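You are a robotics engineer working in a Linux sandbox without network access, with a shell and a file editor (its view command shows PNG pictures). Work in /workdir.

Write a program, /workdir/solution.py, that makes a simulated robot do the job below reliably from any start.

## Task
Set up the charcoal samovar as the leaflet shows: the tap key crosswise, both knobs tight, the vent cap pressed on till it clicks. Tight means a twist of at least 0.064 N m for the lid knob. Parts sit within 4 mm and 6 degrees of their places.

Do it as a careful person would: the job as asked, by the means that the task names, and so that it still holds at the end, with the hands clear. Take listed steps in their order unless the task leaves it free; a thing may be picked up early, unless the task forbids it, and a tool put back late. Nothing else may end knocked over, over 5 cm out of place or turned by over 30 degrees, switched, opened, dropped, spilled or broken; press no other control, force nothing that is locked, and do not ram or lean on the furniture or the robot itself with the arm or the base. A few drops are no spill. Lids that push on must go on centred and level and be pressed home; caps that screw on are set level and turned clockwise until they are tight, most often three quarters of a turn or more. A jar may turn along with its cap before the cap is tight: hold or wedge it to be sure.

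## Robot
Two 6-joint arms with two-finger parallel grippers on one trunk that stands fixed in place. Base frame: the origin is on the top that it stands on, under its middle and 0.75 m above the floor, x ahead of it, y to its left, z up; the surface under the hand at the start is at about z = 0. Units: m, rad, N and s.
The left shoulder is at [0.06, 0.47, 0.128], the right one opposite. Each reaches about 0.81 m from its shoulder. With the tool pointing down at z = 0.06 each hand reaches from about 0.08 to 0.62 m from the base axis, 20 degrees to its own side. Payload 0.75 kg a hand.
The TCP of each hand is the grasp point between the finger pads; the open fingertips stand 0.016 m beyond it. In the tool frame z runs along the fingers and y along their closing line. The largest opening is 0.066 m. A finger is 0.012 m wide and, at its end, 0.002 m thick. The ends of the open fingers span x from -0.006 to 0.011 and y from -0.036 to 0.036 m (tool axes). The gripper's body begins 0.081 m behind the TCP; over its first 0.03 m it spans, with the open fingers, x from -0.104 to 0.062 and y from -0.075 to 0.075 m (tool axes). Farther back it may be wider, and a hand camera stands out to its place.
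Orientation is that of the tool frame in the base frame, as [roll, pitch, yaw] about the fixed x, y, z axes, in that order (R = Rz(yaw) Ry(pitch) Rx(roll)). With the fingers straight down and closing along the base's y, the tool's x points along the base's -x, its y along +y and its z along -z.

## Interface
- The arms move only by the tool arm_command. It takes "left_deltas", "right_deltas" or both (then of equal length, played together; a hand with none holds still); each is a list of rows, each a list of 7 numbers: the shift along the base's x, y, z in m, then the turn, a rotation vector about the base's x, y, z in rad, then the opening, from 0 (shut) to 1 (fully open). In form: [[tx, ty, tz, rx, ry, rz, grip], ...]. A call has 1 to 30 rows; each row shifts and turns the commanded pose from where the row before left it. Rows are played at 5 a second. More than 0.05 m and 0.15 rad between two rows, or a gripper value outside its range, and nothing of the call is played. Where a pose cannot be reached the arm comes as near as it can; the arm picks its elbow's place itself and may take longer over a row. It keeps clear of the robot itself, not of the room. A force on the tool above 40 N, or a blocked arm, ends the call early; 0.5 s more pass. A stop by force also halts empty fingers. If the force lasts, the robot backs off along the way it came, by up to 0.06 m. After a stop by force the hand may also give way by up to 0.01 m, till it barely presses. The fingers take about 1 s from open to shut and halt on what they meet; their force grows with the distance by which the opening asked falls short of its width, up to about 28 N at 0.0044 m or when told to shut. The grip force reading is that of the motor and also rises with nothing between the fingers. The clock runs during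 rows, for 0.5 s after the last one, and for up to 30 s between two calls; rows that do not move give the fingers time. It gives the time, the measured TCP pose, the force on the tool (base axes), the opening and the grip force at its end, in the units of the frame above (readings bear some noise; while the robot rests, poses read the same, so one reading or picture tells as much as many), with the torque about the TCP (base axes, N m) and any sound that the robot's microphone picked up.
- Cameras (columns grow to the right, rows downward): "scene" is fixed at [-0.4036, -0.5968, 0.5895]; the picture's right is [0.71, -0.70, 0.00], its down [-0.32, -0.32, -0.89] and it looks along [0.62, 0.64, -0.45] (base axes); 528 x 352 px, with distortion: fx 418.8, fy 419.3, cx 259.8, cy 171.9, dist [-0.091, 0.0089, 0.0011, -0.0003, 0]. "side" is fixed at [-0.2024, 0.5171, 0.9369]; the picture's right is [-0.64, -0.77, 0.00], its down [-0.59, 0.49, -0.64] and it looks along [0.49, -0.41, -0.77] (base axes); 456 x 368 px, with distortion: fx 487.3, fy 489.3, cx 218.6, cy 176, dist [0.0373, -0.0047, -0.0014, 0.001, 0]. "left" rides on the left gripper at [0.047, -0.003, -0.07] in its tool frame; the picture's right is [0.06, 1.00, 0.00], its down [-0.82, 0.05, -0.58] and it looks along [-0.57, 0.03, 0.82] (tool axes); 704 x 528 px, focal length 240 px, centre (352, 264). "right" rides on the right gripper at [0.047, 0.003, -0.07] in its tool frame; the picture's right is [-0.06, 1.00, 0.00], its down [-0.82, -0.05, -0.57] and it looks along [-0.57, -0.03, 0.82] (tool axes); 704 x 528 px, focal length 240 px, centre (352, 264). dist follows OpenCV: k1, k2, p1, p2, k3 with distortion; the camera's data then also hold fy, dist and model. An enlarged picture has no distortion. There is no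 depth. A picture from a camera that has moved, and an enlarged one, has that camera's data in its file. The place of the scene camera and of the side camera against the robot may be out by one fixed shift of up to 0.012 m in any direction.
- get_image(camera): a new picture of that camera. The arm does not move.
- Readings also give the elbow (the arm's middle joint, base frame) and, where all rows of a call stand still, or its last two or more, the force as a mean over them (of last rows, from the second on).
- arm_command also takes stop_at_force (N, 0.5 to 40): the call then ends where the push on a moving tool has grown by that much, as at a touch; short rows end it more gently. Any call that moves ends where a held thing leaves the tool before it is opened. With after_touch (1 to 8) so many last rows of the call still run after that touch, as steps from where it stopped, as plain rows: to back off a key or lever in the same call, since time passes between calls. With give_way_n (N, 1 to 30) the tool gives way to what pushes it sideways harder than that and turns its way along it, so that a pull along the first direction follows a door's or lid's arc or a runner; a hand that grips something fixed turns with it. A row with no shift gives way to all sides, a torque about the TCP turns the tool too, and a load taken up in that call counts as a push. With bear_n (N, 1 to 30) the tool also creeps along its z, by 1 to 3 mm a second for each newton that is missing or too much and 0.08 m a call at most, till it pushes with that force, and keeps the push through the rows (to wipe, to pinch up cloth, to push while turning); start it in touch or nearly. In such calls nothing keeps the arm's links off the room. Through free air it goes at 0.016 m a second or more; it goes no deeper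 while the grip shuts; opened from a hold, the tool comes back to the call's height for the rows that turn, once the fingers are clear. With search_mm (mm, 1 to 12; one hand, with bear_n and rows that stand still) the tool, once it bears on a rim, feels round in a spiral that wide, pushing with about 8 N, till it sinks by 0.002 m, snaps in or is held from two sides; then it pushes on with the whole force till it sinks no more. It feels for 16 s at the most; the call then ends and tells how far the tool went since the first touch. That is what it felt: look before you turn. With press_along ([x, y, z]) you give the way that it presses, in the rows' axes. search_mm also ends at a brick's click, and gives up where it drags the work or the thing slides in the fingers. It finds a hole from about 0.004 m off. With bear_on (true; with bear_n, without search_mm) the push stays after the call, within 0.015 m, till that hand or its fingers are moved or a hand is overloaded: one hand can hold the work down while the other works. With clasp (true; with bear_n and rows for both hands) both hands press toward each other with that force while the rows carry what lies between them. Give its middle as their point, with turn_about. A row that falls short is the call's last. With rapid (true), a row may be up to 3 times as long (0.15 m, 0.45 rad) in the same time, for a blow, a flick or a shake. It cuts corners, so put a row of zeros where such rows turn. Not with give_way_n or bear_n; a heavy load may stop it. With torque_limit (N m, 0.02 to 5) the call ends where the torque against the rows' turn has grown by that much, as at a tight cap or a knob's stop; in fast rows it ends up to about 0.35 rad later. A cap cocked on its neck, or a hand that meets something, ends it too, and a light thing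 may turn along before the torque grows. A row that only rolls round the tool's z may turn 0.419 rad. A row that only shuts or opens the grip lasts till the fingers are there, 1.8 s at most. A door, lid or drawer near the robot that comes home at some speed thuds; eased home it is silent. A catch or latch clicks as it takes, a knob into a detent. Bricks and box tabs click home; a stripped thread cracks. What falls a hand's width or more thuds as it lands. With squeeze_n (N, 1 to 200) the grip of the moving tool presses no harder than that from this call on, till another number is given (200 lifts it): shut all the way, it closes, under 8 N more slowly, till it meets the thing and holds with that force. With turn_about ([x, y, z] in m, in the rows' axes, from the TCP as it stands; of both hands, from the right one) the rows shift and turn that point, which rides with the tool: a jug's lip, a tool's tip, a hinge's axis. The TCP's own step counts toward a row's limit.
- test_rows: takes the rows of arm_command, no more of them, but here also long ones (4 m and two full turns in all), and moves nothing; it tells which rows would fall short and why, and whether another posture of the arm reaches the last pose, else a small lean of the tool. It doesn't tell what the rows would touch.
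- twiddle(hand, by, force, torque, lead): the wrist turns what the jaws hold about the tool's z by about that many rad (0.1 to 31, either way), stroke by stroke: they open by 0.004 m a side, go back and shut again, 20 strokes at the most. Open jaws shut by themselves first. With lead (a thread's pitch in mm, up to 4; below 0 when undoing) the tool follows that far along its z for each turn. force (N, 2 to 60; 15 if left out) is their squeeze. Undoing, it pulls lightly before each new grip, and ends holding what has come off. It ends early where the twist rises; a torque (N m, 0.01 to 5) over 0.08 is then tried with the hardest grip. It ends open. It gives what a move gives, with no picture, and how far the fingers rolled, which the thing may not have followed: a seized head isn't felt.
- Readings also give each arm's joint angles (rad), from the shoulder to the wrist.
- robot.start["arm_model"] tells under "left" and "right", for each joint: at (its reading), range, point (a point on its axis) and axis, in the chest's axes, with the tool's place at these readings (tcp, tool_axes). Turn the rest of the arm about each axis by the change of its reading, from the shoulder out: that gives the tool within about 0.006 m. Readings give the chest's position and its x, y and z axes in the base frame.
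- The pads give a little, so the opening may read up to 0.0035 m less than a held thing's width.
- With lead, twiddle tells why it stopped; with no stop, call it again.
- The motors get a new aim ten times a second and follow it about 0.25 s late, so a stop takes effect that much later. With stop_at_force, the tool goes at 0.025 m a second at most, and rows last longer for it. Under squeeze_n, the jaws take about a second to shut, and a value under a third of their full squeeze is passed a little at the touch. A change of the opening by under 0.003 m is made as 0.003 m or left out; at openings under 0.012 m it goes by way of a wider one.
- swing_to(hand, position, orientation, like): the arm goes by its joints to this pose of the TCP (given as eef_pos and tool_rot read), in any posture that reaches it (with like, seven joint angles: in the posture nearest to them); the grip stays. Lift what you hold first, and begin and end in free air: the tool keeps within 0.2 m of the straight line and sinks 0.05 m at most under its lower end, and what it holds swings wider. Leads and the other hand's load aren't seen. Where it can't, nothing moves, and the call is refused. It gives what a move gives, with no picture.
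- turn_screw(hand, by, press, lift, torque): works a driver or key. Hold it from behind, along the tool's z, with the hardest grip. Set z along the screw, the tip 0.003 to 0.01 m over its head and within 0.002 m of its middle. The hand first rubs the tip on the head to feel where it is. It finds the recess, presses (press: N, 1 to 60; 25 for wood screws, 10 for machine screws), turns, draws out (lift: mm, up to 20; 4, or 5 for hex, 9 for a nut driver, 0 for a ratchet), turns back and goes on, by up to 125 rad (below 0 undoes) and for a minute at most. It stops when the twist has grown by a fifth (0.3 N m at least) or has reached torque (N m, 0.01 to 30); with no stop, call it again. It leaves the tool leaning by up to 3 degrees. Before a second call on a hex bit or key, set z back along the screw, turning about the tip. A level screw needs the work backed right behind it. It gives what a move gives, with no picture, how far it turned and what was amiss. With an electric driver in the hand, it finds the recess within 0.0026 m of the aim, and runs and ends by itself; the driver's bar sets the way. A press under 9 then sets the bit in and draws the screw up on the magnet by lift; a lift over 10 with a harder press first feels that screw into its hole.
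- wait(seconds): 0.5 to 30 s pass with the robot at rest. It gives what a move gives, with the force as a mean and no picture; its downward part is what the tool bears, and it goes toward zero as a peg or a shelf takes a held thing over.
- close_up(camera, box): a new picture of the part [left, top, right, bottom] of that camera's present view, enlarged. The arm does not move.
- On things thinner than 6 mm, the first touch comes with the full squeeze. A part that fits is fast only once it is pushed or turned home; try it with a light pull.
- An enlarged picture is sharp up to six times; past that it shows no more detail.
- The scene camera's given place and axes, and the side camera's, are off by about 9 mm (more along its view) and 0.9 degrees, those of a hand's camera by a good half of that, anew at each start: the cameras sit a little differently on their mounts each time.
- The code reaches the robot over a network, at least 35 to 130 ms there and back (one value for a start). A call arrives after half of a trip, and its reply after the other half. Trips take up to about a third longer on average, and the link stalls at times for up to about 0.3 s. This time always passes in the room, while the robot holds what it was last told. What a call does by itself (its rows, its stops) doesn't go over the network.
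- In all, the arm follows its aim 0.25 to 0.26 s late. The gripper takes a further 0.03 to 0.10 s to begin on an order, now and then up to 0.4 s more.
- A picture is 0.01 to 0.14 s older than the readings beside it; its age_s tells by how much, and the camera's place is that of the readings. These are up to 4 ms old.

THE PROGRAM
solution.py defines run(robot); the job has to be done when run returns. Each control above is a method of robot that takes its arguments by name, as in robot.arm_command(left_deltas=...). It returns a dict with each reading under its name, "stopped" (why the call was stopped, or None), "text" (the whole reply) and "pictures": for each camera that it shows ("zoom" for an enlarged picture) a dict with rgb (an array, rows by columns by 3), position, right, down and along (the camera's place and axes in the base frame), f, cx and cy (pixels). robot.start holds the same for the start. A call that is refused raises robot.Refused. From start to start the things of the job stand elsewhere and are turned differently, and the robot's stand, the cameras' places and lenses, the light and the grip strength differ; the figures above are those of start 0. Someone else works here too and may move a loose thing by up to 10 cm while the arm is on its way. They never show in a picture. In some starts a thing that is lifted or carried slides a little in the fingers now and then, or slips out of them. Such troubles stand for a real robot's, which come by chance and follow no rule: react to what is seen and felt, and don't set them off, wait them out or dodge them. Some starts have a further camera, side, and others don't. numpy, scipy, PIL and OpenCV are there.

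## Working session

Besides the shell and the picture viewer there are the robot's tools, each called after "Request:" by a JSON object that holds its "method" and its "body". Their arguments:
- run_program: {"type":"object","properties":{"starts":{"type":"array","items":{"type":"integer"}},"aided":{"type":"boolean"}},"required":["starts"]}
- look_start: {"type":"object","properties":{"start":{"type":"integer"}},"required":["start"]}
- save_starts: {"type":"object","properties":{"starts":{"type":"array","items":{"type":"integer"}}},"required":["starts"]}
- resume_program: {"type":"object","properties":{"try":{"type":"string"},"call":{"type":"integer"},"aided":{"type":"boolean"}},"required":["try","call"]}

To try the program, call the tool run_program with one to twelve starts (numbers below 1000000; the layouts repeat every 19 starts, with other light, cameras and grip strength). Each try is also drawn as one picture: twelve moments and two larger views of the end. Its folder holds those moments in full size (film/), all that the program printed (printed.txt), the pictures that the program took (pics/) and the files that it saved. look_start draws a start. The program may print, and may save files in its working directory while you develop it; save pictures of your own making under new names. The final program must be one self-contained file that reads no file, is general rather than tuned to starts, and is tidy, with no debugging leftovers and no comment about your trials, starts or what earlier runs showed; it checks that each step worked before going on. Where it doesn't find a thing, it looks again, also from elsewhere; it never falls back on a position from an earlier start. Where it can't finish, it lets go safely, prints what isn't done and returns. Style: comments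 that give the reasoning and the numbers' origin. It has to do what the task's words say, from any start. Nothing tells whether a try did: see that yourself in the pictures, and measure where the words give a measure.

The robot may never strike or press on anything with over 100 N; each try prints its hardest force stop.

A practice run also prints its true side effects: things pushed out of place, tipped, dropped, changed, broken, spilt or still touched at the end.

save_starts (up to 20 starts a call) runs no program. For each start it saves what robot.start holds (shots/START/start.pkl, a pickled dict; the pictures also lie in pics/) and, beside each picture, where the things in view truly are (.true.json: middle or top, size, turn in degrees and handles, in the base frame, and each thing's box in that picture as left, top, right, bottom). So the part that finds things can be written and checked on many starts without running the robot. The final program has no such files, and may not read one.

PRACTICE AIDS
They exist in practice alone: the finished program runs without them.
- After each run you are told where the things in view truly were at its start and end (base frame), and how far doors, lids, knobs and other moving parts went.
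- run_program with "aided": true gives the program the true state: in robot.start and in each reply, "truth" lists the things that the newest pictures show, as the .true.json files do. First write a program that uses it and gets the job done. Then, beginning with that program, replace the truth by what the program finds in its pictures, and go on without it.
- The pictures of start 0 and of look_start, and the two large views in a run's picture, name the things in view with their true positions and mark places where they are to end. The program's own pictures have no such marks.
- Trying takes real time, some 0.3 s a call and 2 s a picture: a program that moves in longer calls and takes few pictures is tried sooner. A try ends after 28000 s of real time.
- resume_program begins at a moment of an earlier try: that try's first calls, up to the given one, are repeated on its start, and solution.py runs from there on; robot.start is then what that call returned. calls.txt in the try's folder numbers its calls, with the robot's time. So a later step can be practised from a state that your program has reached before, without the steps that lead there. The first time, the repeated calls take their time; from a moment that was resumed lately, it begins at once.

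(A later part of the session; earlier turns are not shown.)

```bash
cd /workdir; cat src/h_plans.py
```

```text
# ---------------------------------------------------------------- choosing grasps

LIFT = 0.035  # a part first goes straight up by this much: the key's stem clears its stand


class Seat:
    """Where a part belongs: on which thing, and where in that thing's frame.

    The last depth of the way down leads it in. All parts stand parallel to the samovar.
    """

    def __init__(self, base, offset, depth):
        self.base, self.offset, self.depth = base, offset, depth
        self.rise = depth + 0.012

    def pose(self, world):
        samovar = world.things[SAMOVAR.name].pose
        return shift(apply(world.things[self.base].pose, self.offset) - samovar[:3, 3]) @ samovar


class Grasps:
    """All ways to hold a part: with the closing line across its axis or, to get a small one out of a corner, along it.

    Each is the tool's pose in the part's frame. Those of one group differ only by a turn of the
    part that leaves it looking the same, so a part taken with one may be set down with another.
    """

    def __init__(self, part):
        self.part, rows = part, []
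        bearings, skin = np.arange(0, 360, 15), part.skin(part.radius / 8)
        grips = [(np.eye(4), range(-105, 106, 5), *grip) for grip in part.grips]
        if part.radius < 0.025:
            grips.append((about(0, np.pi / 2), (0, 5, 10), part.centre[2] / MM, 2 * part.centre[2] / MM, 6))
        for across, leans, height, width, cost, *allowed in grips:
            fingers = finger_points(width * MM)
            # The pads' middle line is 2.5 mm off the TCP. Deep grips are firmer, shallow ones reach lower.
            for lean, depth, bearing in itertools.product(leans, (7, 10, 13), allowed or bearings):
                pose = (about(2, bearing * DEG) @ shift(0, 0, height * MM) @ across @ about(1, lean * DEG) @ DOWN
                        @ shift(-2.5 * MM, 0, -depth * MM))
                points = apply(inv(pose), skin)
                points[:, 1] = abs(points[:, 1]) - width * MM / 2
                if min(FINGER.distance(points, MM).min(), part.at(inv(pose)).distance(fingers, MM).min()) > -0.6 * MM:
                    rows.append((pose, width * MM, cost + abs(lean) / 45 + (depth - 7) / 8,
                                 hash((height, lean, depth, bearing % part.symmetry))))
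        self.poses, self.widths, self.costs, self.groups = map(np.array, zip(*rows))


class Station:
    """A place where an arm takes a part or sets it down, and what each grasp costs there."""

    BACK = 0.035  # the hand comes and goes along its fingers by this much

    def __init__(self, world, arm, grasps, pose, rise, graze=0):
        self.world, self.arm, self.grasps, self.pose = world, arm, grasps, pose
        self.rise = rise    # the part goes up or comes down by this much
        self.graze = graze  # in a tight corner, the fingers may come this much nearer to fixed things
        tools = pose @ grasps.poses
        self.qs = arm.solve(np.array([tools, tools @ shift(0, 0, -0.01), tools @ shift(0, 0, -self.BACK),
                                      shift(0, 0, rise) @ tools]))
        self.rough = np.where(abs(self.qs - self.qs[0]).max((0, 2)) < 0.7, arm.strain(self.qs).max(0), np.inf)
        self.known = {}

    def best(self, members):
        """The least cost among these grasps of one group, the grasp, and the gap to open to."""
        members = members[np.isfinite(self.rough[members])]
        key = self.grasps.groups[members[0]]
            self.known[key] = self.weigh(members)

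    def weigh(self, members):
        world, arm, part = self.world, self.arm, self.grasps.part
        width, options = self.grasps.widths[members[0]], []
        about_it = world.imagine(part.at(self.pose))
        for gap in sorted({min(FULL_GAP, width + extra) for extra in (0.008, 0.016, 0.03)}):
            room = about_it.clearance(arm, self.qs[:3, members].reshape(-1, 6), gap, alone=True, graze=self.graze)
            room = room.reshape(3, -1)
            free = (room > 1.3 * MM).all(0)
            members, room = members[free], room[:, free]
            spare = leeway(arm, [arm.lead(q, 0) for q in self.qs[0, members]], gap) if len(members) else np.zeros(0)
            costs = self.rough[members] + tightness(room).sum(0) + np.maximum(0, 3 - spare / MM)
            options += [(cost, k, gap) for cost, k, fits in zip(costs, members, spare > -1 * MM) if fits]
            if not len(members):
                break
        for cost, k, gap in sorted(options)[:6]:
            held = part.at(inv(self.grasps.poses[k]))
            shut = world.clearance(arm, self.qs[0, k], width, None, [part.name], True, self.graze)[0]
            lifted = world.clearance(arm, self.qs[3, k], width, held, [part.name], True, 3 * self.graze)[0]
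            if not self.rise or (shut > 0.5 * MM and lifted > 4 * MM):
                return cost, k, gap
        return np.inf, None, None


def tightness(room):
    return 3 * MM / (room + 1 * MM)


class Move:
    """One carry of a part: the arm, the grasp, where it goes, the gaps at both ends."""

    def __init__(self, cost, start, end, taken, put):
        grasps = start.grasps
        self.cost, self.part, self.arm, self.width = cost, grasps.part, start.arm, grasps.widths[taken[1]]
        self.grasp = grasps.poses[taken[1]]
        self.goal = end.pose @ grasps.poses[put[1]] @ inv(self.grasp)
        self.lift, self.gaps = start.rise, (taken[2], put[2])


def best_move(starts, ends):
    """The cheapest carry from one station to the other (given for each arm), or None."""
    best = None
    for start, end in zip(starts, ends):
        grasps = start.grasps
        groups = [np.flatnonzero(grasps.groups == group) for group in np.intersect1d(
            *[grasps.groups[np.isfinite(station.rough)] for station in (start, end)])]
        bounds = [grasps.costs[g[0]] + start.rough[g].min() + end.rough[g].min()
                  + 5 * tightness(min(0.012, (FULL_GAP - grasps.widths[g[0]]) / 2)) for g in groups]
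        found, (new, known) = 0, sorted((start, end), key=lambda station: len(station.known))
        for k in np.argsort(bounds):
            if best and (bounds[k] > best.cost or found > 12):
                break
            if any(np.isinf(station.best(groups[k])[0]) for station in (known, new)):
                continue
            taken, put = start.best(groups[k]), end.best(groups[k])
            cost = grasps.costs[groups[k][0]] + taken[0] + put[0]
            found += 1
            if cost < (best.cost if best else np.inf):
                best = Move(cost, start, end, taken, put)
    return best


def stations(world, grasps, pose, rise, graze=0):
    return [Station(world, arm, grasps, pose, rise, graze) for arm in world.arms]


def detour(world, starts, ends=None):
    """The best carry to a free spot of the board, where the part is stood up or laid another way round."""
    grasps, board, options = starts[0].grasps, world.things[BOARD.name], []
    part = grasps.part
    skin = part.skin(part.radius / 6)
    for tries in range(120):
        lie = part.pose if tries % 2 and tilt_of(part.pose) > 60 * DEG else np.eye(4)
        lie = about(2, world.random.uniform(-np.pi, np.pi)) @ shift(-apply(lie, part.centre)) @ lie
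        points = apply(lie, skin)
        foot = abs(points[points[:, 2] < points[:, 2].min() + 3 * MM, :2]).max(0)
        place = world.random.uniform(-1, 1, 2) * (BOARD_HALF - foot - 0.015)
        spot = board.pose @ shift(*place, -points[:, 2].min()) @ lie
        if min(thing.distance(apply(spot, skin)).min() for thing in world.blinds(part.name)) > 0.025:
            there = stations(world, grasps, spot, LIFT, starts[0].graze)
            move = best_move(starts, there)
            if move:
                onward = best_move(there, ends) if ends else move  # without one, it will need yet another spot
                options.append((move.cost + (onward.cost if onward else 100)
                                + 3 * np.linalg.norm(spot[:3, 3] - part.middle), move))
            if sum(cost < 100 for cost, _ in options) == 4:
                break
    return min(options, key=lambda option: option[0])[1] if options else None


def plan(world, part, goal, rise):
    """The next carry on the part's way to its goal, and whether it gets it there.

    If no grasp fits both ends, the part goes in another way round, to be turned there, or else by a detour.
    If it can't be taken at all, a neighbour has to make room.
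    """
    grasps = Grasps(part)
    ends = stations(world, grasps, goal, rise)
    for graze in (0, 3.5 * MM):
        starts = stations(world, grasps, part.pose, max(LIFT, rise), graze)
        for start, tried in itertools.product(starts, world.tried):  # a grasp that has failed here may fail again
            apart = between(tried, part.pose @ grasps.poses) / np.repeat([0.02, 20 * DEG], 3)
            start.rough += 1.5 * (np.linalg.norm(apart, axis=1) < 1)
        for angles in [(0,)] if part.round else [(0,), (-30, 30), (-60, 60), (-90, 90)]:
            moves = [best_move(starts, stations(world, grasps, goal @ about(2, angle * DEG), rise) if angle else ends)
                     for angle in angles]
            if any(moves):
                return min(filter(None, moves), key=lambda move: move.cost), True
        if move := detour(world, starts, ends):
            return move, False
    for other in world.loose(part.name):
        freed = stations(world.imagine(other.at(shift(UP))), grasps, part.pose, LIFT)
        if best_move(freed, freed) and (move := detour(world, stations(world, Grasps(other), other.pose, LIFT))):
            return move, False
    raise Trouble(f"no grasp takes the {part.name} to its place")


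def raking(world, part):
    """How shut fingertips, let down behind a part that lies against the trunk, best draw it off.

    Returns the arm, the tool's pose behind the part and the stroke; None if there is no room for that.
    """
    random, outward = world.random, np.arctan2(part.middle[1], part.middle[0])
    tips = part.middle + random.uniform([-0.025, -0.025, -0.004], [0.025, 0.025, 0.002], (50000, 3))
    apart, nearer = part.distance(tips), part.distance(tips + around(2 * MM, outward, 0))
    tips = tips[(abs(apart - 4.5 * MM) < 1 * MM) & (nearer < apart - 1.1 * MM)]  # just behind it
    strokes = around(0.028, outward + random.uniform(-0.6, 0.6, len(tips)), 0)
    # Of the strokes that would run well into the part, take those that begin farthest from the trunk.
    biting = np.flatnonzero(np.min([part.distance(tips + share * strokes) for share in (0.2, 0.3, 0.4)], 0) < 0)
    some = biting[np.argsort(-TRUNK.distance(tips[biting]))[:5]].repeat(300)
    bearing, lean, roll = random.uniform([-1.3, 0.3, -np.pi], [1.3, 0.8, np.pi], (len(some), 3)).T
    tools = about(2, outward + bearing) @ about(1, lean) @ about(2, roll) @ DOWN
    tools[:, :3, 3] = tips[some] - tools[:, :3, :3] @ [2.5 * MM, 0, 0.016]
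    options = []
    for arm, (tool, stroke) in itertools.product(world.arms, zip(tools, strokes[some])):
        qs = arm.solve(np.array([shift(step) @ tool for step in (0 * UP, 0.025 * UP, stroke, stroke + 0.025 * UP)]))
        if (np.isfinite(qs).all() and part.distance(apply(tool, finger_points(0))).min() > 0
                and world.clearance(arm, qs, 0, None, [part.name], True, 3.5 * MM).min() > 2 * MM
                and world.clearance(arm, qs[3], 0.03, alone=True)[0] > 6 * MM):
            spare = leeway(arm, [arm.lead(q, 0) for q in qs], 0).min()
            options.append((arm.strain(qs).max() - min(spare / MM, 4), arm, tool, stroke))
    log('raking', len(some), len(options), sorted(o[0] for o in options)[:1])
    return min(options, key=lambda option: option[0])[1:] if options else None


def plumb(arm, point):
    """Joint angles that put the TCP at a point, pointing down as steeply as the arm's reach allows."""
    x, y, _ = point - arm.shoulder
    for lean in np.arange(0, 25, 0.5) * DEG:
        q = arm.solve(shift(point) @ about(2, np.arctan2(y, x)) @ about(1, -lean) @ DOWN)
        if q[2] > arm.low[2] + 0.1:
            return q
    raise Trouble(f"the {arm.name} arm can't reach there from above")


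def handle_grasp(world, arm):
    """The arm's grasp of the samovar by the nearer handle, and its gap. It leaves the room above the lid free."""
    place = shift(-0.03, 0.104 * np.sign(arm.shoulder[1]), 0.152) @ about(1, np.pi / 2)
    grasps, pose = Grasps(HANDLE), world.things["samovar"].pose @ place
    station = Station(world, arm, grasps, pose, 0)
    station.rough += 5 * np.linalg.norm((place @ grasps.poses)[:, :3, 2] - [0, -np.sign(place[1, 3]), -0.4], axis=1)
    _, k, gap = station.weigh(np.argsort(station.rough)[:min(300, np.isfinite(station.rough).sum())])
    if k is None:
        raise Trouble(f"the {arm.name} hand has no room at the samovar's handle")
    return place @ grasps.poses[k], gap


def stroke_range(world, arm, knob):
    """The widest range of the wrist's roll in which fingers round the knob pass the chimney and all else."""
    rolls = np.arange(-2.6, 2.61, 0.1)
    qs = np.c_[np.tile(plumb(arm, apply(knob.pose, [0, 0, 0.03]))[:5], (len(rolls), 1)), rolls]
    free = world.clearance(arm, qs, 0.031, without=[knob.name]) > 3.5 * MM
    runs = [run for run in np.split(rolls[free], np.flatnonzero(np.diff(rolls[free]) > 0.15) + 1) if len(run) > 7]
    if not runs:
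        raise Trouble(f"the {arm.name} hand has no room to turn the {knob.name}")
    return max(runs, key=lambda run: len(run) - 3 * abs(run.mean()))[[0, -1]]
```

```bash
cd /workdir; cat src/i_hands.py; free -m; nproc
```

```text
# ---------------------------------------------------------------- taking and setting down

class Hands:
    """Takes parts, sets them down, screws and presses them, all by sight."""

    def __init__(self, body, world, eyes):
        self.body, self.world, self.eyes = body, world, eyes
        self.move = None  # the latest that was begun

    def reach(self, arm, pose):
        """Go to a tool pose by a clear way."""
        q = arm.solve(pose)
        if not np.isfinite(q).all():
            raise Trouble(f"the {arm.name} arm can't reach there")
        self.eyes.go(arm, q)

    def sight(self, arm, part):
        """The part as this arm's own camera sees it from close by: what is left of the arm's errors drops out."""
        view = self.eyes.picture(arm, framed([part]))
        others = self.world.blinds(part.name)
        seen = fit(part, [view], others, (3, 2, 1), doubt=(0.7 * MM, 0.5 * DEG, 0.5 * DEG))
        log(' sight', part.name, between(part.pose, seen.pose) * 1e3, agreement(seen, [view], others).mean())
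        if agreement(seen, [view], others).mean() < 0.35:
            keep([view], [seen])
            raise Trouble(f"the {part.name} is no longer where it was")
        return seen

    def clasp(self, arm, part, grasp, gap):
        """Close the fingers on a part. Returns it, with its pose in the tool frame."""
        body, back = self.body, shift(0, 0, -Station.BACK)
        body.grip(arm, gap)
        self.reach(arm, part.pose @ grasp @ back)
        body.settle(arm, part.pose @ grasp @ back)
        part = self.sight(arm, part)
        if body.glide(arm, part.pose @ grasp):
            body.settle(arm, part.pose @ grasp)
        elif np.linalg.norm(between(arm.tool(), part.pose @ grasp)[:3]) > 3.5 * MM:
            raise Trouble(f"the fingers met something on their way to the {part.name}")
        log(' at', between(arm.tool(), part.pose @ grasp) * 1e3)
        held = inv(arm.tool()) @ part.pose
        body.grip(arm, 0)
        log(' gap', arm.gap * 1e3)
        return part.at(shift(0, -apply(held, part.centre)[1], 0) @ held)  # the jaws centre it

    def withdraw(self, arm, gap):
        """Open the fingers and draw them back."""
        if arm.held:
            self.world.things[arm.held.name] = arm.held.at(arm.tool() @ arm.held.pose)
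            arm.held = None
        self.body.grip(arm, gap)
        self.body.glide(arm, arm.tool() @ shift(0, 0, -Station.BACK), last=5 * MM)

    def take(self, move):
        arm, part, self.move, self.body.clicked = move.arm, move.part, move, False
        self.eyes.park(self.body.other(arm))
        held = self.clasp(arm, part, move.grasp, move.gaps[0])
        if not -5 * MM < arm.gap - move.width < 2 * MM:
            raise Trouble(f"the {part.name} wasn't gripped")
        arm.held = held
        del self.world.things[part.name]

    def measure(self, arm, seat, rises):
        """See, with both hands' cameras, how the part sits in the fingers and where its seat is."""
        other, held = self.body.other(arm), arm.held
        if not self.holds():
            raise Trouble(f"the {held.name} has slipped out of the fingers")
        # If it has slid, it has likely sunk, or swung about the line between the pads.
        pads = shift(2.5 * MM, 0, 8 * MM)
        guesses = [held.at(shift(0, 0, -sink * MM) @ arm.tool() @ pads @ about(1, swing * DEG) @ inv(pads) @ held.pose)
                   for sink in (0, 10, 20) for swing in (0, -12, 12, -24, 24, -36, 36)]
        shown = [guesses[0], held.at(seat.pose(self.world))]
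        own = self.eyes.picture(arm, framed(shown))
        views = [own] + self.eyes.look(shown, rises, [other], [own])
        self.eyes.park(other)
        seen, merit = self.eyes.locate(guesses, seat.base, views)
        if merit < 0.36:
            raise Trouble(f"the {held.name} isn't in the hand as it should be")
        arm.held = seen.at(inv(arm.tool()) @ seen.pose)

    def put(self, move, seat):
        """Set the held part down in its seat, and let go only once it is seen to be well on its way in."""
        body, world, arm = self.body, self.world, move.arm
        spin = inv(seat.pose(world)) @ move.goal

        def tool(height):
            goal = shift(0, 0, height) @ seat.pose(world) @ spin
            if arm.held.round:  # how it is spun in the hand doesn't matter
                goal = goal @ about(2, yaw_of(move.grasp @ arm.held.pose))
            return goal @ inv(arm.held.pose)

        for height in (seat.rise + 0.02, seat.rise + 0.01):  # stop well above, in case it has slid on the way
            if world.clearance(arm, arm.solve(tool(height)), held=arm.held)[0] > 0.006:
                self.reach(arm, tool(height))
                self.measure(arm, seat, (20,))
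                break
        self.reach(arm, tool(seat.rise))
        for _ in range(3):
            body.settle(arm, tool(seat.depth + 0.007), arm.held.pose, within=1 * MM)
            self.measure(arm, seat, (20, 20))
            body.settle(arm, tool(seat.depth + 0.004), arm.held.pose)
            log(' hover', between(arm.tool() @ arm.held.pose, tool(seat.depth + 0.004) @ arm.held.pose) * 1e3)
            try:
                # It ends just short of the seat: pushing on the parts below would shift them.
                body.glide(arm, tool(0.5 * MM), arm.held.pose, stride=3 * MM)
                log(' down', between(arm.tool() @ arm.held.pose, tool(0) @ arm.held.pose) * 1e3)
                self.measure(arm, seat, (20,))
                miss = inv(seat.pose(world) @ spin) @ arm.tool() @ arm.held.pose
                off = spin[:3, :3] @ miss[:3, 3]
                log(' miss', off * 1e3, tilt_of(miss) / DEG)
                if off[2] < max(seat.depth - 8 * MM, 4 * MM) and np.hypot(*off[:2]) < 5 * MM:
                    return self.withdraw(arm, move.gaps[1])
            finally:
                if self.holds():
                    height = tool(seat.depth + 0.007)[2, 3] - arm.tool()[2, 3]
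                    body.glide(arm, shift(0, 0, height) @ arm.tool(), arm.held.pose, stride=4 * MM)
        raise Trouble(f"the {arm.held.name} doesn't go in")

    def holds(self):
        return self.move and self.move.arm.held and self.move.arm.gap > 0.3 * self.move.width

    def let_go(self):
        """After a mishap: set what is held down where it came from, and get both hands clear."""
        body, world, move = self.body, self.world, self.move
        if self.holds():
            arm, origin = move.arm, move.part.pose
            tool = origin @ inv(arm.held.pose)
            if world.clearance(arm, arm.solve(tool), graze=3.5 * MM)[0] < 0:  # it has swung too far to lie as it did
                tool = origin @ move.grasp
                tool = shift(origin[:3, 3] - (tool @ arm.held.pose)[:3, 3]) @ tool
            self.reach(arm, shift(0, 0, move.lift) @ tool)
            body.settle(arm, shift(0, 0, move.lift) @ tool, arm.held.pose)
            body.glide(arm, tool, arm.held.pose, stride=3 * MM)
            self.withdraw(arm, move.gaps[0])
        for arm in body.arms:
            if arm.held:  # it has slipped out, and will have fallen about straight down
                lost, arm.held = arm.held.at(arm.tool() @ arm.held.pose), None
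                fall = lost.middle[2] - world.floor - lost.centre[2] - 0.008
                world.things[lost.name] = lost.at(shift(0, 0, -fall) @ lost.pose, rough=True)
            if world.clearance(arm, arm.q, alone=True)[0] < 0.008:
                self.withdraw(arm, arm.gap + 0.012)

    def give_up(self):
        """Leave nothing in the hands. A part that can't go back is lowered till it rests on something."""
        with contextlib.suppress(Trouble, self.body.robot.Refused):
            self.let_go()
        if self.holds():
            arm = self.move.arm
            height = apply(arm.tool() @ arm.held.pose, arm.held.skin(5 * MM))[:, 2].min() - self.world.floor
            self.body.glide(arm, shift(0, 0, -height) @ arm.tool(), arm.held.pose, stride=6 * MM)
            self.withdraw(arm, self.move.gaps[0])

    def carry(self, move, seat):
        arm = move.arm
        self.take(move)
        if not self.body.glide(arm, shift(0, 0, move.lift) @ arm.tool(), arm.held.pose, last=6 * MM):
            raise Trouble(f"the {move.part.name} doesn't come up")
        self.put(move, seat)

    def rake(self, part, arm, tool, stroke):
        """Draw a part along the table with the shut fingertips."""
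        body, above = self.body, 0.025 * UP
        self.eyes.park(body.other(arm))
        body.grip(arm, 0.03)
        self.reach(arm, shift(stroke + above) @ tool)
        tool = shift(self.sight(arm, part).middle - part.middle) @ tool
        body.grip(arm, 0)
        body.settle(arm, shift(above) @ tool)
        for step in (0 * UP, stroke, stroke + above):
            body.glide(arm, shift(step) @ tool, stride=4 * MM)
            log(' rake', between(arm.tool(), shift(step) @ tool) * 1e3)
        self.world.things[part.name] = part.at(shift(0.8 * stroke) @ part.pose, rough=True)

    def swivel(self, part, angle):
        """Turn a part about its axis where it stands."""
        grasps = Grasps(part)
        move = best_move(*[stations(self.world, grasps, part.pose @ about(2, a), 0) for a in (0, angle)])
        if not move:
            raise Trouble(f"no grasp turns the {part.name}")
        arm = move.arm
        log('swivel', arm.name, move.cost, 'lean', np.arccos(-move.grasp[2, 2]) / DEG, np.array(move.gaps) * 1e3)
        self.take(move)
        try:
            held = arm.held.pose
            self.body.glide(arm, arm.tool() @ held @ about(2, angle) @ inv(held), held, last=1 * MM)
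        finally:
            self.withdraw(arm, move.gaps[0])

    @contextlib.contextmanager
    def steadied(self, part):
        """While one hand holds the samovar's handle, the other, nearer to the part, may work on it.

        The samovar is light and tall: 1.5 N sideways at its lid tip it over.
        """
        body, worker = self.body, self.eyes.nearer(part.middle)
        holder = body.other(worker)
        self.eyes.park(worker)
        grasp, gap = handle_grasp(self.world, holder)
        try:
            self.clasp(holder, self.world.things[SAMOVAR.name], grasp, gap)
            if not 0.011 < holder.gap < 0.019:
                raise Trouble("the samovar's handle wasn't gripped")
            yield worker
        finally:
            if np.linalg.norm(worker.tool()[:3, 3] - part.middle) < 0.045:
                if worker.gap > 0.004:
                    body.grip(worker, 0.036)
                q = np.r_[plumb(worker, worker.tool()[:3, 3] + 0.028 * UP)[:5], worker.q[5]]
                body.glide(worker, worker.tool(q), last=5 * MM)
            if self.world.clearance(holder, holder.q, alone=True)[0] < 0.015:
                self.withdraw(holder, gap)

    def hover(self, arm, part, height, roll):
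        """Point the open hand down at a part on the lid from above. Returns the joint angles that
        put the TCP at this height over its underside."""
        def posture(part, height):
            return np.r_[plumb(arm, apply(part.pose, [0, 0, height]))[:5], roll]

        self.body.grip(arm, 0.04)
        self.eyes.go(arm, posture(part, height + 0.025))
        self.body.settle(arm, arm.tool(posture(part, height + 0.025)))
        return posture(self.sight(arm, part), height)

    def screw(self, knob):
        """Turn a knob that stands on its stud till it is tight."""
        body = self.body

        def stroke(first, last, pace, twist):
            body.grip(arm, 0.031)
            body.roll(arm, first, 0.28)
            goal = arm.tool(np.r_[q[:5], first])
            if (abs(between(arm.tool(), goal)) > [1 * MM, 1 * MM, 2.5 * MM, 1 * DEG, 1 * DEG, 3 * DEG]).any():
                body.settle(arm, goal, within=1 * MM)
            if not 0.02 < body.grip(arm, 0) < 0.027:
                raise Trouble(f"the {knob.name} isn't between the fingers")
            at = between(arm.tool(q), arm.tool())[:3] * 1e3  # DEV
            body.bear(arm, 10)  # more than the shoulder's friction hides, so that the lid isn't lifted
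            stopped = body.roll(arm, last, pace, torque_limit=twist)
            log('  stroke', body.robot.n, arm.q[5] - first, body.reply[arm.name + '_ft_torque'][2], bool(stopped), at, between(arm.tool(q), arm.tool())[:3] * 1e3, tilt_of(arm.tool() @ DOWN) / DEG, arm.gap * 1e3)
            if not stopped:
                body.bear(arm, -10)
            return stopped

        with self.steadied(knob) as arm:
            low, high = stroke_range(self.world, arm, knob)
            middle = (low + high) / 2
            q = self.hover(arm, knob, 0.031, middle)
            body.glide(arm, arm.tool(q))
            # The knob runs freely for four turns. Its twist rises over the last half radian, to 0.1 N m,
            # and then it stops dead; the pads slip at 0.2 N m, before the thread comes to harm.
            turned = 0
            while not (stroke(low, high, 0.1, 0.05) and stroke(middle - 0.3, middle + 0.3, 0.025, 0.12)):
                turned += high - low
                if turned > 45:
                    raise Trouble(f"the {knob.name} doesn't get tight")

    def press(self, cap):
        """Press the cap, which stands on the vent, with the shut fingertips till it clicks."""
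        body = self.body
        with self.steadied(cap) as arm:
            q = self.hover(arm, cap, 0.022 + 0.016, plumb(arm, cap.middle)[5])
            touch = arm.tool(q) @ shift(-2.5 * MM, 0, 0)
            body.grip(arm, 0)
            for _ in range(3):
                body.glide(arm, shift(3 * MM * UP) @ touch)
                body.settle(arm, shift(3 * MM * UP) @ touch)
                body.glide(arm, touch)
                self.push(arm, touch)
                if body.clicked:
                    break

    def push(self, arm, touch):
        """Push down harder and harder till there is a click, and straight: a cap that is dragged sideways jams."""
        body, force = self.body, 0
        # Only the shoulder is to move. The other joints go to the middle of their bands, where they hold best.
        arm.gauge()
        slack = np.array([0.0, 1, 0, 0, 0, 0])
        body.insist(arm, [arm.aim + 0.85 * (slack - arm.slack) * arm.band(arm.q)])
        arm.slack = slack
        while not body.clicked and force < 24 and arm.force < 31:  # it takes about 10 N
            off = between(touch, arm.tool())[:3]
            log('  press', force, off * 1e3, arm.force)
            if np.hypot(*off[:2]) > 3 * MM or off[2] < -4 * MM:  # the fingers are sliding off
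                break
            if np.hypot(*off[:2]) > 1 * MM:
                body.step(arm, np.r_[0, 0, 0, np.linalg.solve(arm.jacobian(arm.q)[:2, 3:5], -0.6 * off[:2]), 0], 1)
            body.bear(arm, 3)
            force += 3
        log('  pressed', force, between(touch, arm.tool())[:3] * 1e3, arm.force)
        body.bear(arm, -force)
               total        used        free      shared  buff/cache   available
Mem:            3984         379        3049          13         806        3604
Swap:              0           0           0
2
```

```bash
cd /workdir; for d in runs/050_* runs/049_*; do echo "== $d"; f=$d/log.txt; [ -f $f ] || f=$d/printed.txt; grep -n -E "Mishap|Not done|thud|left the|slid|slip" $f | cut -c1-200 | head -12; done; ls runs/050_start191
```

```text
== runs/050_start190
== runs/050_start191
226:   # 1442 arm_command stopped in row 5 (right hand): the held thing left the tool; the commanded pose is now the measured one
227:Mishap: the right arm was stopped: stopped in row 5 (right hand): the held thing left the tool; the commanded pose is now the measured one
239:Mishap: the teapot isn't to be seen
251:Mishap: the teapot isn't to be seen
263:Mishap: the teapot isn't to be seen
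275:Mishap: the teapot isn't to be seen
287:Mishap: the teapot isn't to be seen
288:Not done: put the teapot on; put the teapot's lid on; see that the tap key is still crosswise
== runs/050_start192
223:   # 1469 arm_command stopped in row 5 (left hand): the held thing left the tool; the commanded pose is now the measured one
224:Mishap: the left arm was stopped: stopped in row 5 (left hand): the held thing left the tool; the commanded pose is now the measured one
229:   # 1546 arm_command heard: thud, thud, thud
236:Mishap: the crown isn't to be seen
247:Mishap: the crown isn't to be seen
256:Mishap: the crown isn't to be seen
267:Mishap: the crown isn't to be seen
278:Mishap: the crown isn't to be seen
279:Not done: put the crown on; put the teapot on; put the teapot's lid on; see that the tap key is still crosswise
== runs/050_start196
35:   # 331 arm_command stopped in row 5 (left hand): the held thing left the tool; the commanded pose is now the measured one
36:Mishap: the left arm was stopped: stopped in row 5 (left hand): the held thing left the tool; the commanded pose is now the measured one
== runs/050_start197
107:Mishap: the right arm was stopped: it fell short
242:   # 1519 arm_command stopped in row 3 (right hand): the held thing left the tool; the commanded pose is now the measured one
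243:Mishap: the right arm was stopped: stopped in row 3 (right hand): the held thing left the tool; the commanded pose is now the measured one
== runs/050_start199
== runs/050_start200
39:   # 338 arm_command stopped in row 5 (left hand): the held thing left the tool; the commanded pose is now the measured one
40:Mishap: the left arm was stopped: stopped in row 5 (left hand): the held thing left the tool; the commanded pose is now the measured one
42:   # 426 arm_command heard: thud
43:Mishap: the samovar isn't to be seen
55:Mishap: the ring lid isn't to be seen
65:Mishap: the ring lid isn't to be seen
76:Mishap: the ring lid isn't to be seen
89:Mishap: the ring lid isn't to be seen
90:Not done: put the ring lid on; screw the first knob tight; set the ring lid straight; screw the second knob tight; set the ring lid straight again; press the vent cap on; see that the ring lid is s
== runs/050_start201
191:   # 1286 arm_command stopped in row 1 (left hand): the held thing left the tool; the commanded pose is now the measured one
192:Mishap: the left arm was stopped: stopped in row 1 (left hand): the held thing left the tool; the commanded pose is now the measured one
194:   # 1318 arm_command heard: thud
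== runs/050_start203
16:   # 215 arm_command heard: thud | stopped in row 8 (left hand): the held thing left the tool; the commanded pose is now the measured one
17:Mishap: the left arm was stopped: stopped in row 8 (left hand): the held thing left the tool; the commanded pose is now the measured one
92:Mishap: the right arm was stopped: it fell short
== runs/050_start205
== runs/050_start207
== runs/050_start208
== runs/049_start72
2:Mishap: the left arm was stopped: it fell short
== runs/049_start91
10:Mishap: the left arm was stopped: stopped in row 5 (left hand): the held thing left the tool; the commanded pose is now the measured one
calls.txt
film
film.png
k1.pkl
k10.pkl
k10t.pkl
k11.pkl
k11t.pkl
k12.pkl
k12t.pkl
k13.pkl
k13t.pkl
k14.pkl
k14t.pkl
k15.pkl
k15t.pkl
k16.pkl
k16t.pkl
k17.pkl
k17t.pkl
k18.pkl
k18t.pkl
k19.pkl
k19t.pkl
k1t.pkl
k2.pkl
k20.pkl
k20t.pkl
k21.pkl
k21t.pkl
k22.pkl
k22t.pkl
k23.pkl
k23t.pkl
k24.pkl
k24t.pkl
k25.pkl
k25t.pkl
k26.pkl
k26t.pkl
k27.pkl
k27t.pkl
k28.pkl
k28t.pkl
k29.pkl
k29t.pkl
k2t.pkl
k3.pkl
k30.pkl
k30t.pkl
k31.pkl
k31t.pkl
k32.pkl
k32t.pkl
k33.pkl
k33t.pkl
k34.pkl
k34t.pkl
k35.pkl
k35t.pkl
k36.pkl
k36t.pkl
k37.pkl
k37t.pkl
k38.pkl
k38t.pkl
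k39.pkl
k39t.pkl
k3t.pkl
k4.pkl
k40.pkl
k40t.pkl
k41.pkl
k41t.pkl
k42.pkl
k42t.pkl
k43.pkl
k43t.pkl
k44.pkl
k44t.pkl
k4t.pkl
k5.pkl
k5t.pkl
k6.pkl
k6t.pkl
k7.pkl
k7t.pkl
k8.pkl
k8t.pkl
k9.pkl
k9t.pkl
log.txt
pics
printed.txt
s1.state
s10.state
s2.state
s3.state
s4.state
s5.state
s6.state
s7.state
s8.state
s9.state
solution.py
```

```bash
cd /workdir; for s in 191 192 200 201 196; do echo "== $s"; n=$(grep -n -m1 "left the tool" runs/050_start$s/log.txt | cut -d: -f1); sed -n "$((n-8)),$((n+16))p" runs/050_start$s/log.txt | cut -c1-220; done; sed -n 1436,1460p runs/050_start191/calls.txt | cut -c1-200; ls runs/050_start200/film
```

```text
== 191
check crown [-0.6  0.4  0.4] 0.25 0
Done: put the crown on
saved s10 at call 1407 t 2396.7
 inspect teapot [ 343.8 -217.4   46.7] 0.39 0.65
teapot 53.8 [257.3  30.1 249.1] right True 3.43 lean 30.0 [66. 66.]
 sight teapot [-0.1  0.2  0.   4.5  0.2 -7.2] 0.74
 at [ -0.6   0.7   0.4 -12.3  -7.8   0.9]
 gap 53.1
   # 1442 arm_command stopped in row 5 (right hand): the held thing left the tool; the commanded pose is now the measured one
Mishap: the right arm was stopped: stopped in row 5 (right hand): the held thing left the tool; the commanded pose is now the measured one
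review [-0.2  0.1 -0.1  0.  -0.  -2.5] 0.42
 base samovar [ 0.1  0.   0.3 -0.   0.   1.8] 0.76
 locate crown [ 0.   0.2  0.2  2.8  2.9 -0. ] 0.75
check crown [-0.7  0.6  0.3] 0.18 0
 inspect teapot [ 374.  -226.9   57.1] 14.33 0.16
 inspect teapot [ 202.4 -360.7   43.9] 4.0 0.25
 inspect teapot [ -64.9 -162.8   44.1] 9.58 0.04
 inspect teapot [ 559.  -197.7   55.7] 7.63 0.06
 inspect teapot [ 204.2 -359.3   44.8] 13.46 0.26
 inspect teapot [ -64.1 -157.7   56.8] 15.86 0.07
 inspect teapot [ 511.2 -199.6   57.9] 32.82 0.1
Mishap: the teapot isn't to be seen
review [ 0.2  0.1  0.1  0.  -0.   3.6] 0.41
 base samovar [-0.1 -0.2 -0.4  0.   0.  -1.6] 0.75
 locate crown [-0.1 -0.5 -0.4 -9.4 -1.   0. ] 0.76
== 192
saved s9 at call 1432 t 2433.1
 recount teapot 0.42
 recount teapot lid 0.4
 inspect crown [208.5 276.3  28.6] 0.37 0.77
crown 62.0 [315.3  74.  217.1] left True 4.12 lean 10.0 [66. 66.]
 sight crown [ 0.2 -0.3  0.1  1.4 -9.7  0. ] 0.85
 at [ 0.2 -0.   0.7 -9.7  2.7  1.3]
 gap 61.5
   # 1469 arm_command stopped in row 5 (left hand): the held thing left the tool; the commanded pose is now the measured one
Mishap: the left arm was stopped: stopped in row 5 (left hand): the held thing left the tool; the commanded pose is now the measured one
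review [-0.1  0.2 -1.4 -0.  -0.   7.6] 0.36
 recount teapot 0.42
 recount teapot lid 0.4
 inspect crown [223.4 278.1  40.9] 86.81 0.18
   # 1546 arm_command heard: thud, thud, thud
 inspect crown [175.2 212.   21.6] 17.24 0.11
 inspect crown [241.2 283.1  44.9] 77.09 0.06
 inspect crown [ 255.4 -510.2   38.3] 79.18 0.05
 inspect crown [176.4 213.6  25.6] 19.91 0.11
 inspect crown [589.5 -48.3  34.6] 39.35 0.15
 inspect crown [ 640.8 -170.6   33.9] 88.74 0.26
Mishap: the crown isn't to be seen
review [-0.3 -0.5  1.2  0.  -0.  -4.6] 0.48
 recount teapot 0.4
 recount teapot lid 0.38
== 200
saved s2 at call 296 t 519.0
 recount first knob 0.39
 recount vent cap 0.4
 inspect ring lid [387.1 293.   22.8] 0.23 0.69
ring lid 55.8 [360.9  72.2 187.5] left True 3.32 lean 10.0 [66. 66.]
 sight ring lid [-0.1  0.1 -0.4 -2.6 -3.7  6.2] 0.72
 at [-0.7  0.1  1.1  0.6  3.5 -4.3]
 gap 53.8
   # 338 arm_command stopped in row 5 (left hand): the held thing left the tool; the commanded pose is now the measured one
Mishap: the left arm was stopped: stopped in row 5 (left hand): the held thing left the tool; the commanded pose is now the measured one
review [ 15.1 -15.7  -1.3   0.   -0.  -14.1] 0.12
   # 426 arm_command heard: thud
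Mishap: the samovar isn't to be seen
review [-0.2 -0.7 -1.5  0.   0.  -5.3] 0.41
 recount crown 0.41
 recount first knob 0.38
 recount vent cap 0.41
 inspect ring lid [401.5 288.9  41.8] 8.65 0.05
 inspect ring lid [258.5 480.5  23.9] 4.79 0.27
 inspect ring lid [234.3 207.7  23.9] 13.05 0.06
 inspect ring lid [ 475.8 -501.7   21.4] 14.09 0.04
 inspect ring lid [256.8 469.2  12.8] 1.37 0.21
 inspect ring lid [239.6 190.3  24.5] 13.08 0.06
 inspect ring lid [ 505.1 -487.3   31.6] 14.16 0.03
Mishap: the ring lid isn't to be seen
== 201
check ring lid [ 0.7 -0.1  2.9] 0.17 -0.07
Done: see that the ring lid is still straight
saved s9 at call 1248 t 2195.5
 inspect crown [208.9 350.7  24.9] 12.56 0.75
crown 62.0 [355.3  27.4 214.6] left True 4.33 lean 20.0 [66. 66.]
 sight crown [ 0.3  0.1  0.1 -4.4 -5.5  1.2] 0.8
 at [ 0.3  0.3 -0.8 -5.9 -2.4  1.2]
 gap 61.4
   # 1286 arm_command stopped in row 1 (left hand): the held thing left the tool; the commanded pose is now the measured one
Mishap: the left arm was stopped: stopped in row 1 (left hand): the held thing left the tool; the commanded pose is now the measured one
review [ 0.7  0.1 -0.2 -0.   0.  -9. ] 0.38
   # 1318 arm_command heard: thud
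 inspect crown [205.  350.8  35.8] 79.38 0.19
 inspect crown [438.9 186.8  28.1] 0.39 0.76
crown 62.0 [356.   27.4 214.5] left True 4.34 lean 20.0 [66. 66.]
 sight crown [ -0.1  -0.8  -0.3 -10.8   1.9  -0.1] 0.82
 at [-0.6  0.7  2.4  1.2 -1.1 -3.7]
 gap 61.1
 base samovar [-0.4 -0.9 -0.8  0.   0.   4.2] 0.65
 locate crown [ -0.2   1.   -0.5 -63.7  -6.2  -0.2] 0.71
 base samovar [-0.2  0.1 -0.1  0.   0.   6.1] 0.69
 locate crown [ -1.3   3.9   2.  118.7  31.2   1.9] 0.64
 hover [ 0.  -0.2 -0.4 -2.5 -3.  -3.7]
 down [-0.4  0.1  0.6 -2.  -0.8 -0.4]
 base samovar [0.1 0.1 0.2 0.  0.  1.6] 0.69
== 196
check tap key [-0.   0.2  0.3] 0.67 -0.73
Done: put the tap key in crosswise
saved s2 at call 283 t 547.8
 inspect ring lid [334.9 251.3  24.2] 0.33 0.7
ring lid 55.8 [311.6  28.9 187.1] left True 3.32 lean 10.0 [66. 66.]
 sight ring lid [ 0.3  0.3  0.1 -0.4 -1.6  6.5] 0.71
 at [ -0.2  -1.1   1.5 -11.4  -1.1   4.2]
 gap 55.6
   # 331 arm_command stopped in row 5 (left hand): the held thing left the tool; the commanded pose is now the measured one
Mishap: the left arm was stopped: stopped in row 5 (left hand): the held thing left the tool; the commanded pose is now the measured one
review [-1.   0.7  1.  -0.  -0.   2.1] 0.43
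 inspect ring lid [336.3 250.8  24.2] 0.23 0.67
ring lid 55.8 [310.7  29.6 188.1] left True 3.35 lean 10.0 [66. 66.]
 sight ring lid [ 0.2  0.1 -0.1 -0.9 -3.7 -0.1] 0.69
 at [ 0.4  0.3  1.7 -3.5 -6.4  3.3]
 gap 55.6
 base samovar [-0.2 -1.5 -1.1 -0.  -0.   2.4] 0.56
 locate ring lid [ -0.4  -2.9  -5.6 -11.6   3.3  -0.2] 0.57
 base samovar [ 0.2 -0.6  0.9 -0.  -0.   4.1] 0.53
 locate ring lid [ 0.1 -0.2  1.7  2.  -5.3 -2. ] 0.49
 hover [ 0.9 -0.6 -0.7  2.   5.1  2.6]
 down [  1.5  -3.1 -46.7   9.2  10.8   2.9]
 base samovar [-0.2  1.5 -0.5  0.   0.  15.2] 0.52
 locate ring lid [ -0.7   2.    6.7 -19.5   0.   -8.1] 0.57
 miss [-1.9  3.6 53.9] 1.76
1436 2444.3 s arm_command
1437 2445.4 s arm_command
1438 2446.6 s arm_command
1439 2447.8 s arm_command
1440 2448.9 s arm_command
1441 2450.5 s arm_command
1442 2452.7 s arm_command
1443 2453.5 s swing_to
1444 2453.5 s test_rows
1445 2454.9 s arm_command
1446 2456.0 s arm_command
1447 2457.2 s arm_command
1448 2458.4 s arm_command
1449 2459.5 s arm_command
1450 2460.7 s arm_command
1451 2461.8 s arm_command
1452 2463.0 s arm_command
1453 2464.2 s arm_command
1454 2465.3 s arm_command
1455 2466.7 s arm_command
1456 2468.1 s arm_command
1457 2469.4 s arm_command
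1458 2470.6 s arm_command
1459 2471.8 s arm_command
1460 2472.9 s arm_command
00_0s.png
01_56s.png
02_116s.png
03_217s.png
04_358s.png
05_560s.png
06_907s.png
07_1121s.png
08_1384s.png
09_1710s.png
10_2108s.png
11_2501s.png
```

```bash
cd /workdir; sed -n 330,430p runs/050_start200/calls.txt | grep -v arm_command | cut -c1-200; ls runs/050_start200/pics | sed -n 60,110p | tr '\n' ' '
```

```text
339 595.5 s swing_to
340 595.6 s test_rows
374 646.1 s test_rows
376 650.2 s close_up
377 652.1 s test_rows
379 657.7 s close_up
380 659.9 s test_rows
382 665.6 s close_up
383 666.4 s test_rows
385 668.2 s get_image
386 668.3 s test_rows
388 672.1 s get_image
389 672.2 s test_rows
391 675.9 s get_image
392 676.0 s test_rows
394 679.4 s get_image
395 679.5 s test_rows
397 682.9 s get_image
398 683.0 s test_rows
400 686.0 s get_image
401 686.1 s test_rows
403 692.1 s get_image
404 692.2 s test_rows
406 695.0 s get_image
407 695.1 s test_rows
409 698.9 s get_image
410 699.0 s test_rows
412 702.2 s get_image
413 702.3 s test_rows
415 705.7 s get_image
416 705.8 s test_rows
418 709.7 s get_image
419 709.9 s test_rows
421 712.9 s get_image
422 713.1 s test_rows
424 715.6 s get_image
425 715.8 s test_rows
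427 719.8 s test_rows
429 724.1 s get_image
430 724.2 s test_rows
1003_right.png 1006_right.json 1006_right.png 1009_right.json 1009_right.png 1012_right.json 1012_right.png 1015_right.json 1015_right.png 1018_right.json 1018_right.png 101_right.json 101_right.png 1022_right.json 1022_right.png 1025_right.json 1025_right.png 1028_right.json 1028_right.png 1031_right.json 1031_right.png 1034_right.json 1034_right.png 1039_zoom.json 1039_zoom.png 1042_zoom.json 1042_zoom.png 1045_zoom.json 1045_zoom.png 1048_zoom.json 1048_zoom.png 104_right.json 104_right.png 1051_zoom.json 1051_zoom.png 1054_zoom.json 1054_zoom.png 1061_zoom.json 1061_zoom.png 1064_zoom.json 1064_zoom.png 1068_zoom.json 1068_zoom.png 1073_zoom.json 1073_zoom.png 1076_zoom.json 1076_zoom.png 1079_zoom.json 1079_zoom.png 1082_left.json 1082_left.png 
```

```bash
cd /workdir; ls runs/050_start200/pics/*.png | sed 's/.*\///' | sort -n | awk -F_ '$1>300 && $1<470' | tr '\n' ' '; echo; ls runs/050_start201/pics/*.png | sed 's/.*\///' | sort -n | awk -F_ '$1>1270 && $1<1400' | tr '\n' ' '; echo;  ls runs/050_start192/pics/*.png | sed 's/.*\///' | sort -n | awk -F_ '$1>1450 && $1<1620' | tr '\n' ' '; cat mont.py
```

```text
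314_zoom.png 317_zoom.png 328_zoom.png 331_zoom.png 334_zoom.png 337_left.png 343_right.png 348_zoom.png 351_zoom.png 354_zoom.png 365_zoom.png 418_zoom.png 422_zoom.png 425_zoom.png 428_left.png 431_left.png 434_left.png 437_left.png 440_left.png 443_left.png 446_left.png 450_left.png 453_left.png 456_left.png 459_left.png 462_left.png 465_left.png 468_left.png 
1274_zoom.png 1305_zoom.png 1308_zoom.png 1313_zoom.png 1316_left.png 1321_right.png 1326_zoom.png 1329_zoom.png 1334_zoom.png 1342_zoom.png 1376_zoom.png 1379_zoom.png 1382_zoom.png 1385_left.png 1390_right.png 1395_zoom.png 1398_zoom.png 
1462_zoom.png 1494_zoom.png 1497_zoom.png 1500_zoom.png 1503_left.png 1508_right.png 1513_zoom.png 1516_zoom.png 1519_zoom.png 1524_zoom.png 1564_zoom.png 1567_zoom.png 1570_zoom.png 1573_left.png 1578_right.png 1583_zoom.png 1586_zoom.png 1589_zoom.png 1592_left.png 1595_left.png 1598_left.png 1601_left.png 1604_left.png 1607_left.png 1610_left.png 1613_left.png 1616_left.png 1619_left.png import sys
from PIL import Image, ImageDraw
def mont(files,out,cols=3,scale=1.0,rot=0,label=True):
    ims=[Image.open(f).convert('RGB') if isinstance(f,str) else Image.fromarray(f) for f in files]
    if rot: ims=[i.rotate(rot) for i in ims]
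    ims=[i.resize((int(i.width*scale),int(i.height*scale)),Image.LANCZOS) if scale!=1 else i for i in ims]
    w=max(i.width for i in ims);h=max(i.height for i in ims)
    rows=(len(ims)+cols-1)//cols
    W=Image.new('RGB',(w*cols,h*rows))
    for j,i in enumerate(ims):
        W.paste(i,(w*(j%cols),h*(j//cols)))
        if label: ImageDraw.Draw(W).text((w*(j%cols)+3,h*(j//cols)+3),files[j].split('/')[-1] if isinstance(files[j],str) else str(j),fill=(0,255,0))
    W.save(out)
if __name__=='__main__':
    mont(sys.argv[5:],sys.argv[1],int(sys.argv[2]),float(sys.argv[3]),int(sys.argv[4]))
```

```bash
cd /workdir; p=runs/050_start200/pics; python3 mont.py v/a.png 3 0.6 0 $p/365_zoom.png $p/418_zoom.png $p/425_zoom.png $p/428_left.png $p/440_left.png $p/465_left.png; p=runs/050_start192/pics;  python3 mont.py v/b.png 3 0.6 0 $p/1564_zoom.png $p/1573_left.png $p/1578_right.png $p/1583_zoom.png $p/1586_zoom.png $p/1589_zoom.png $p/1592_left.png $p/1595_left.png $p/1598_left.png
```

```text
(no output)
```

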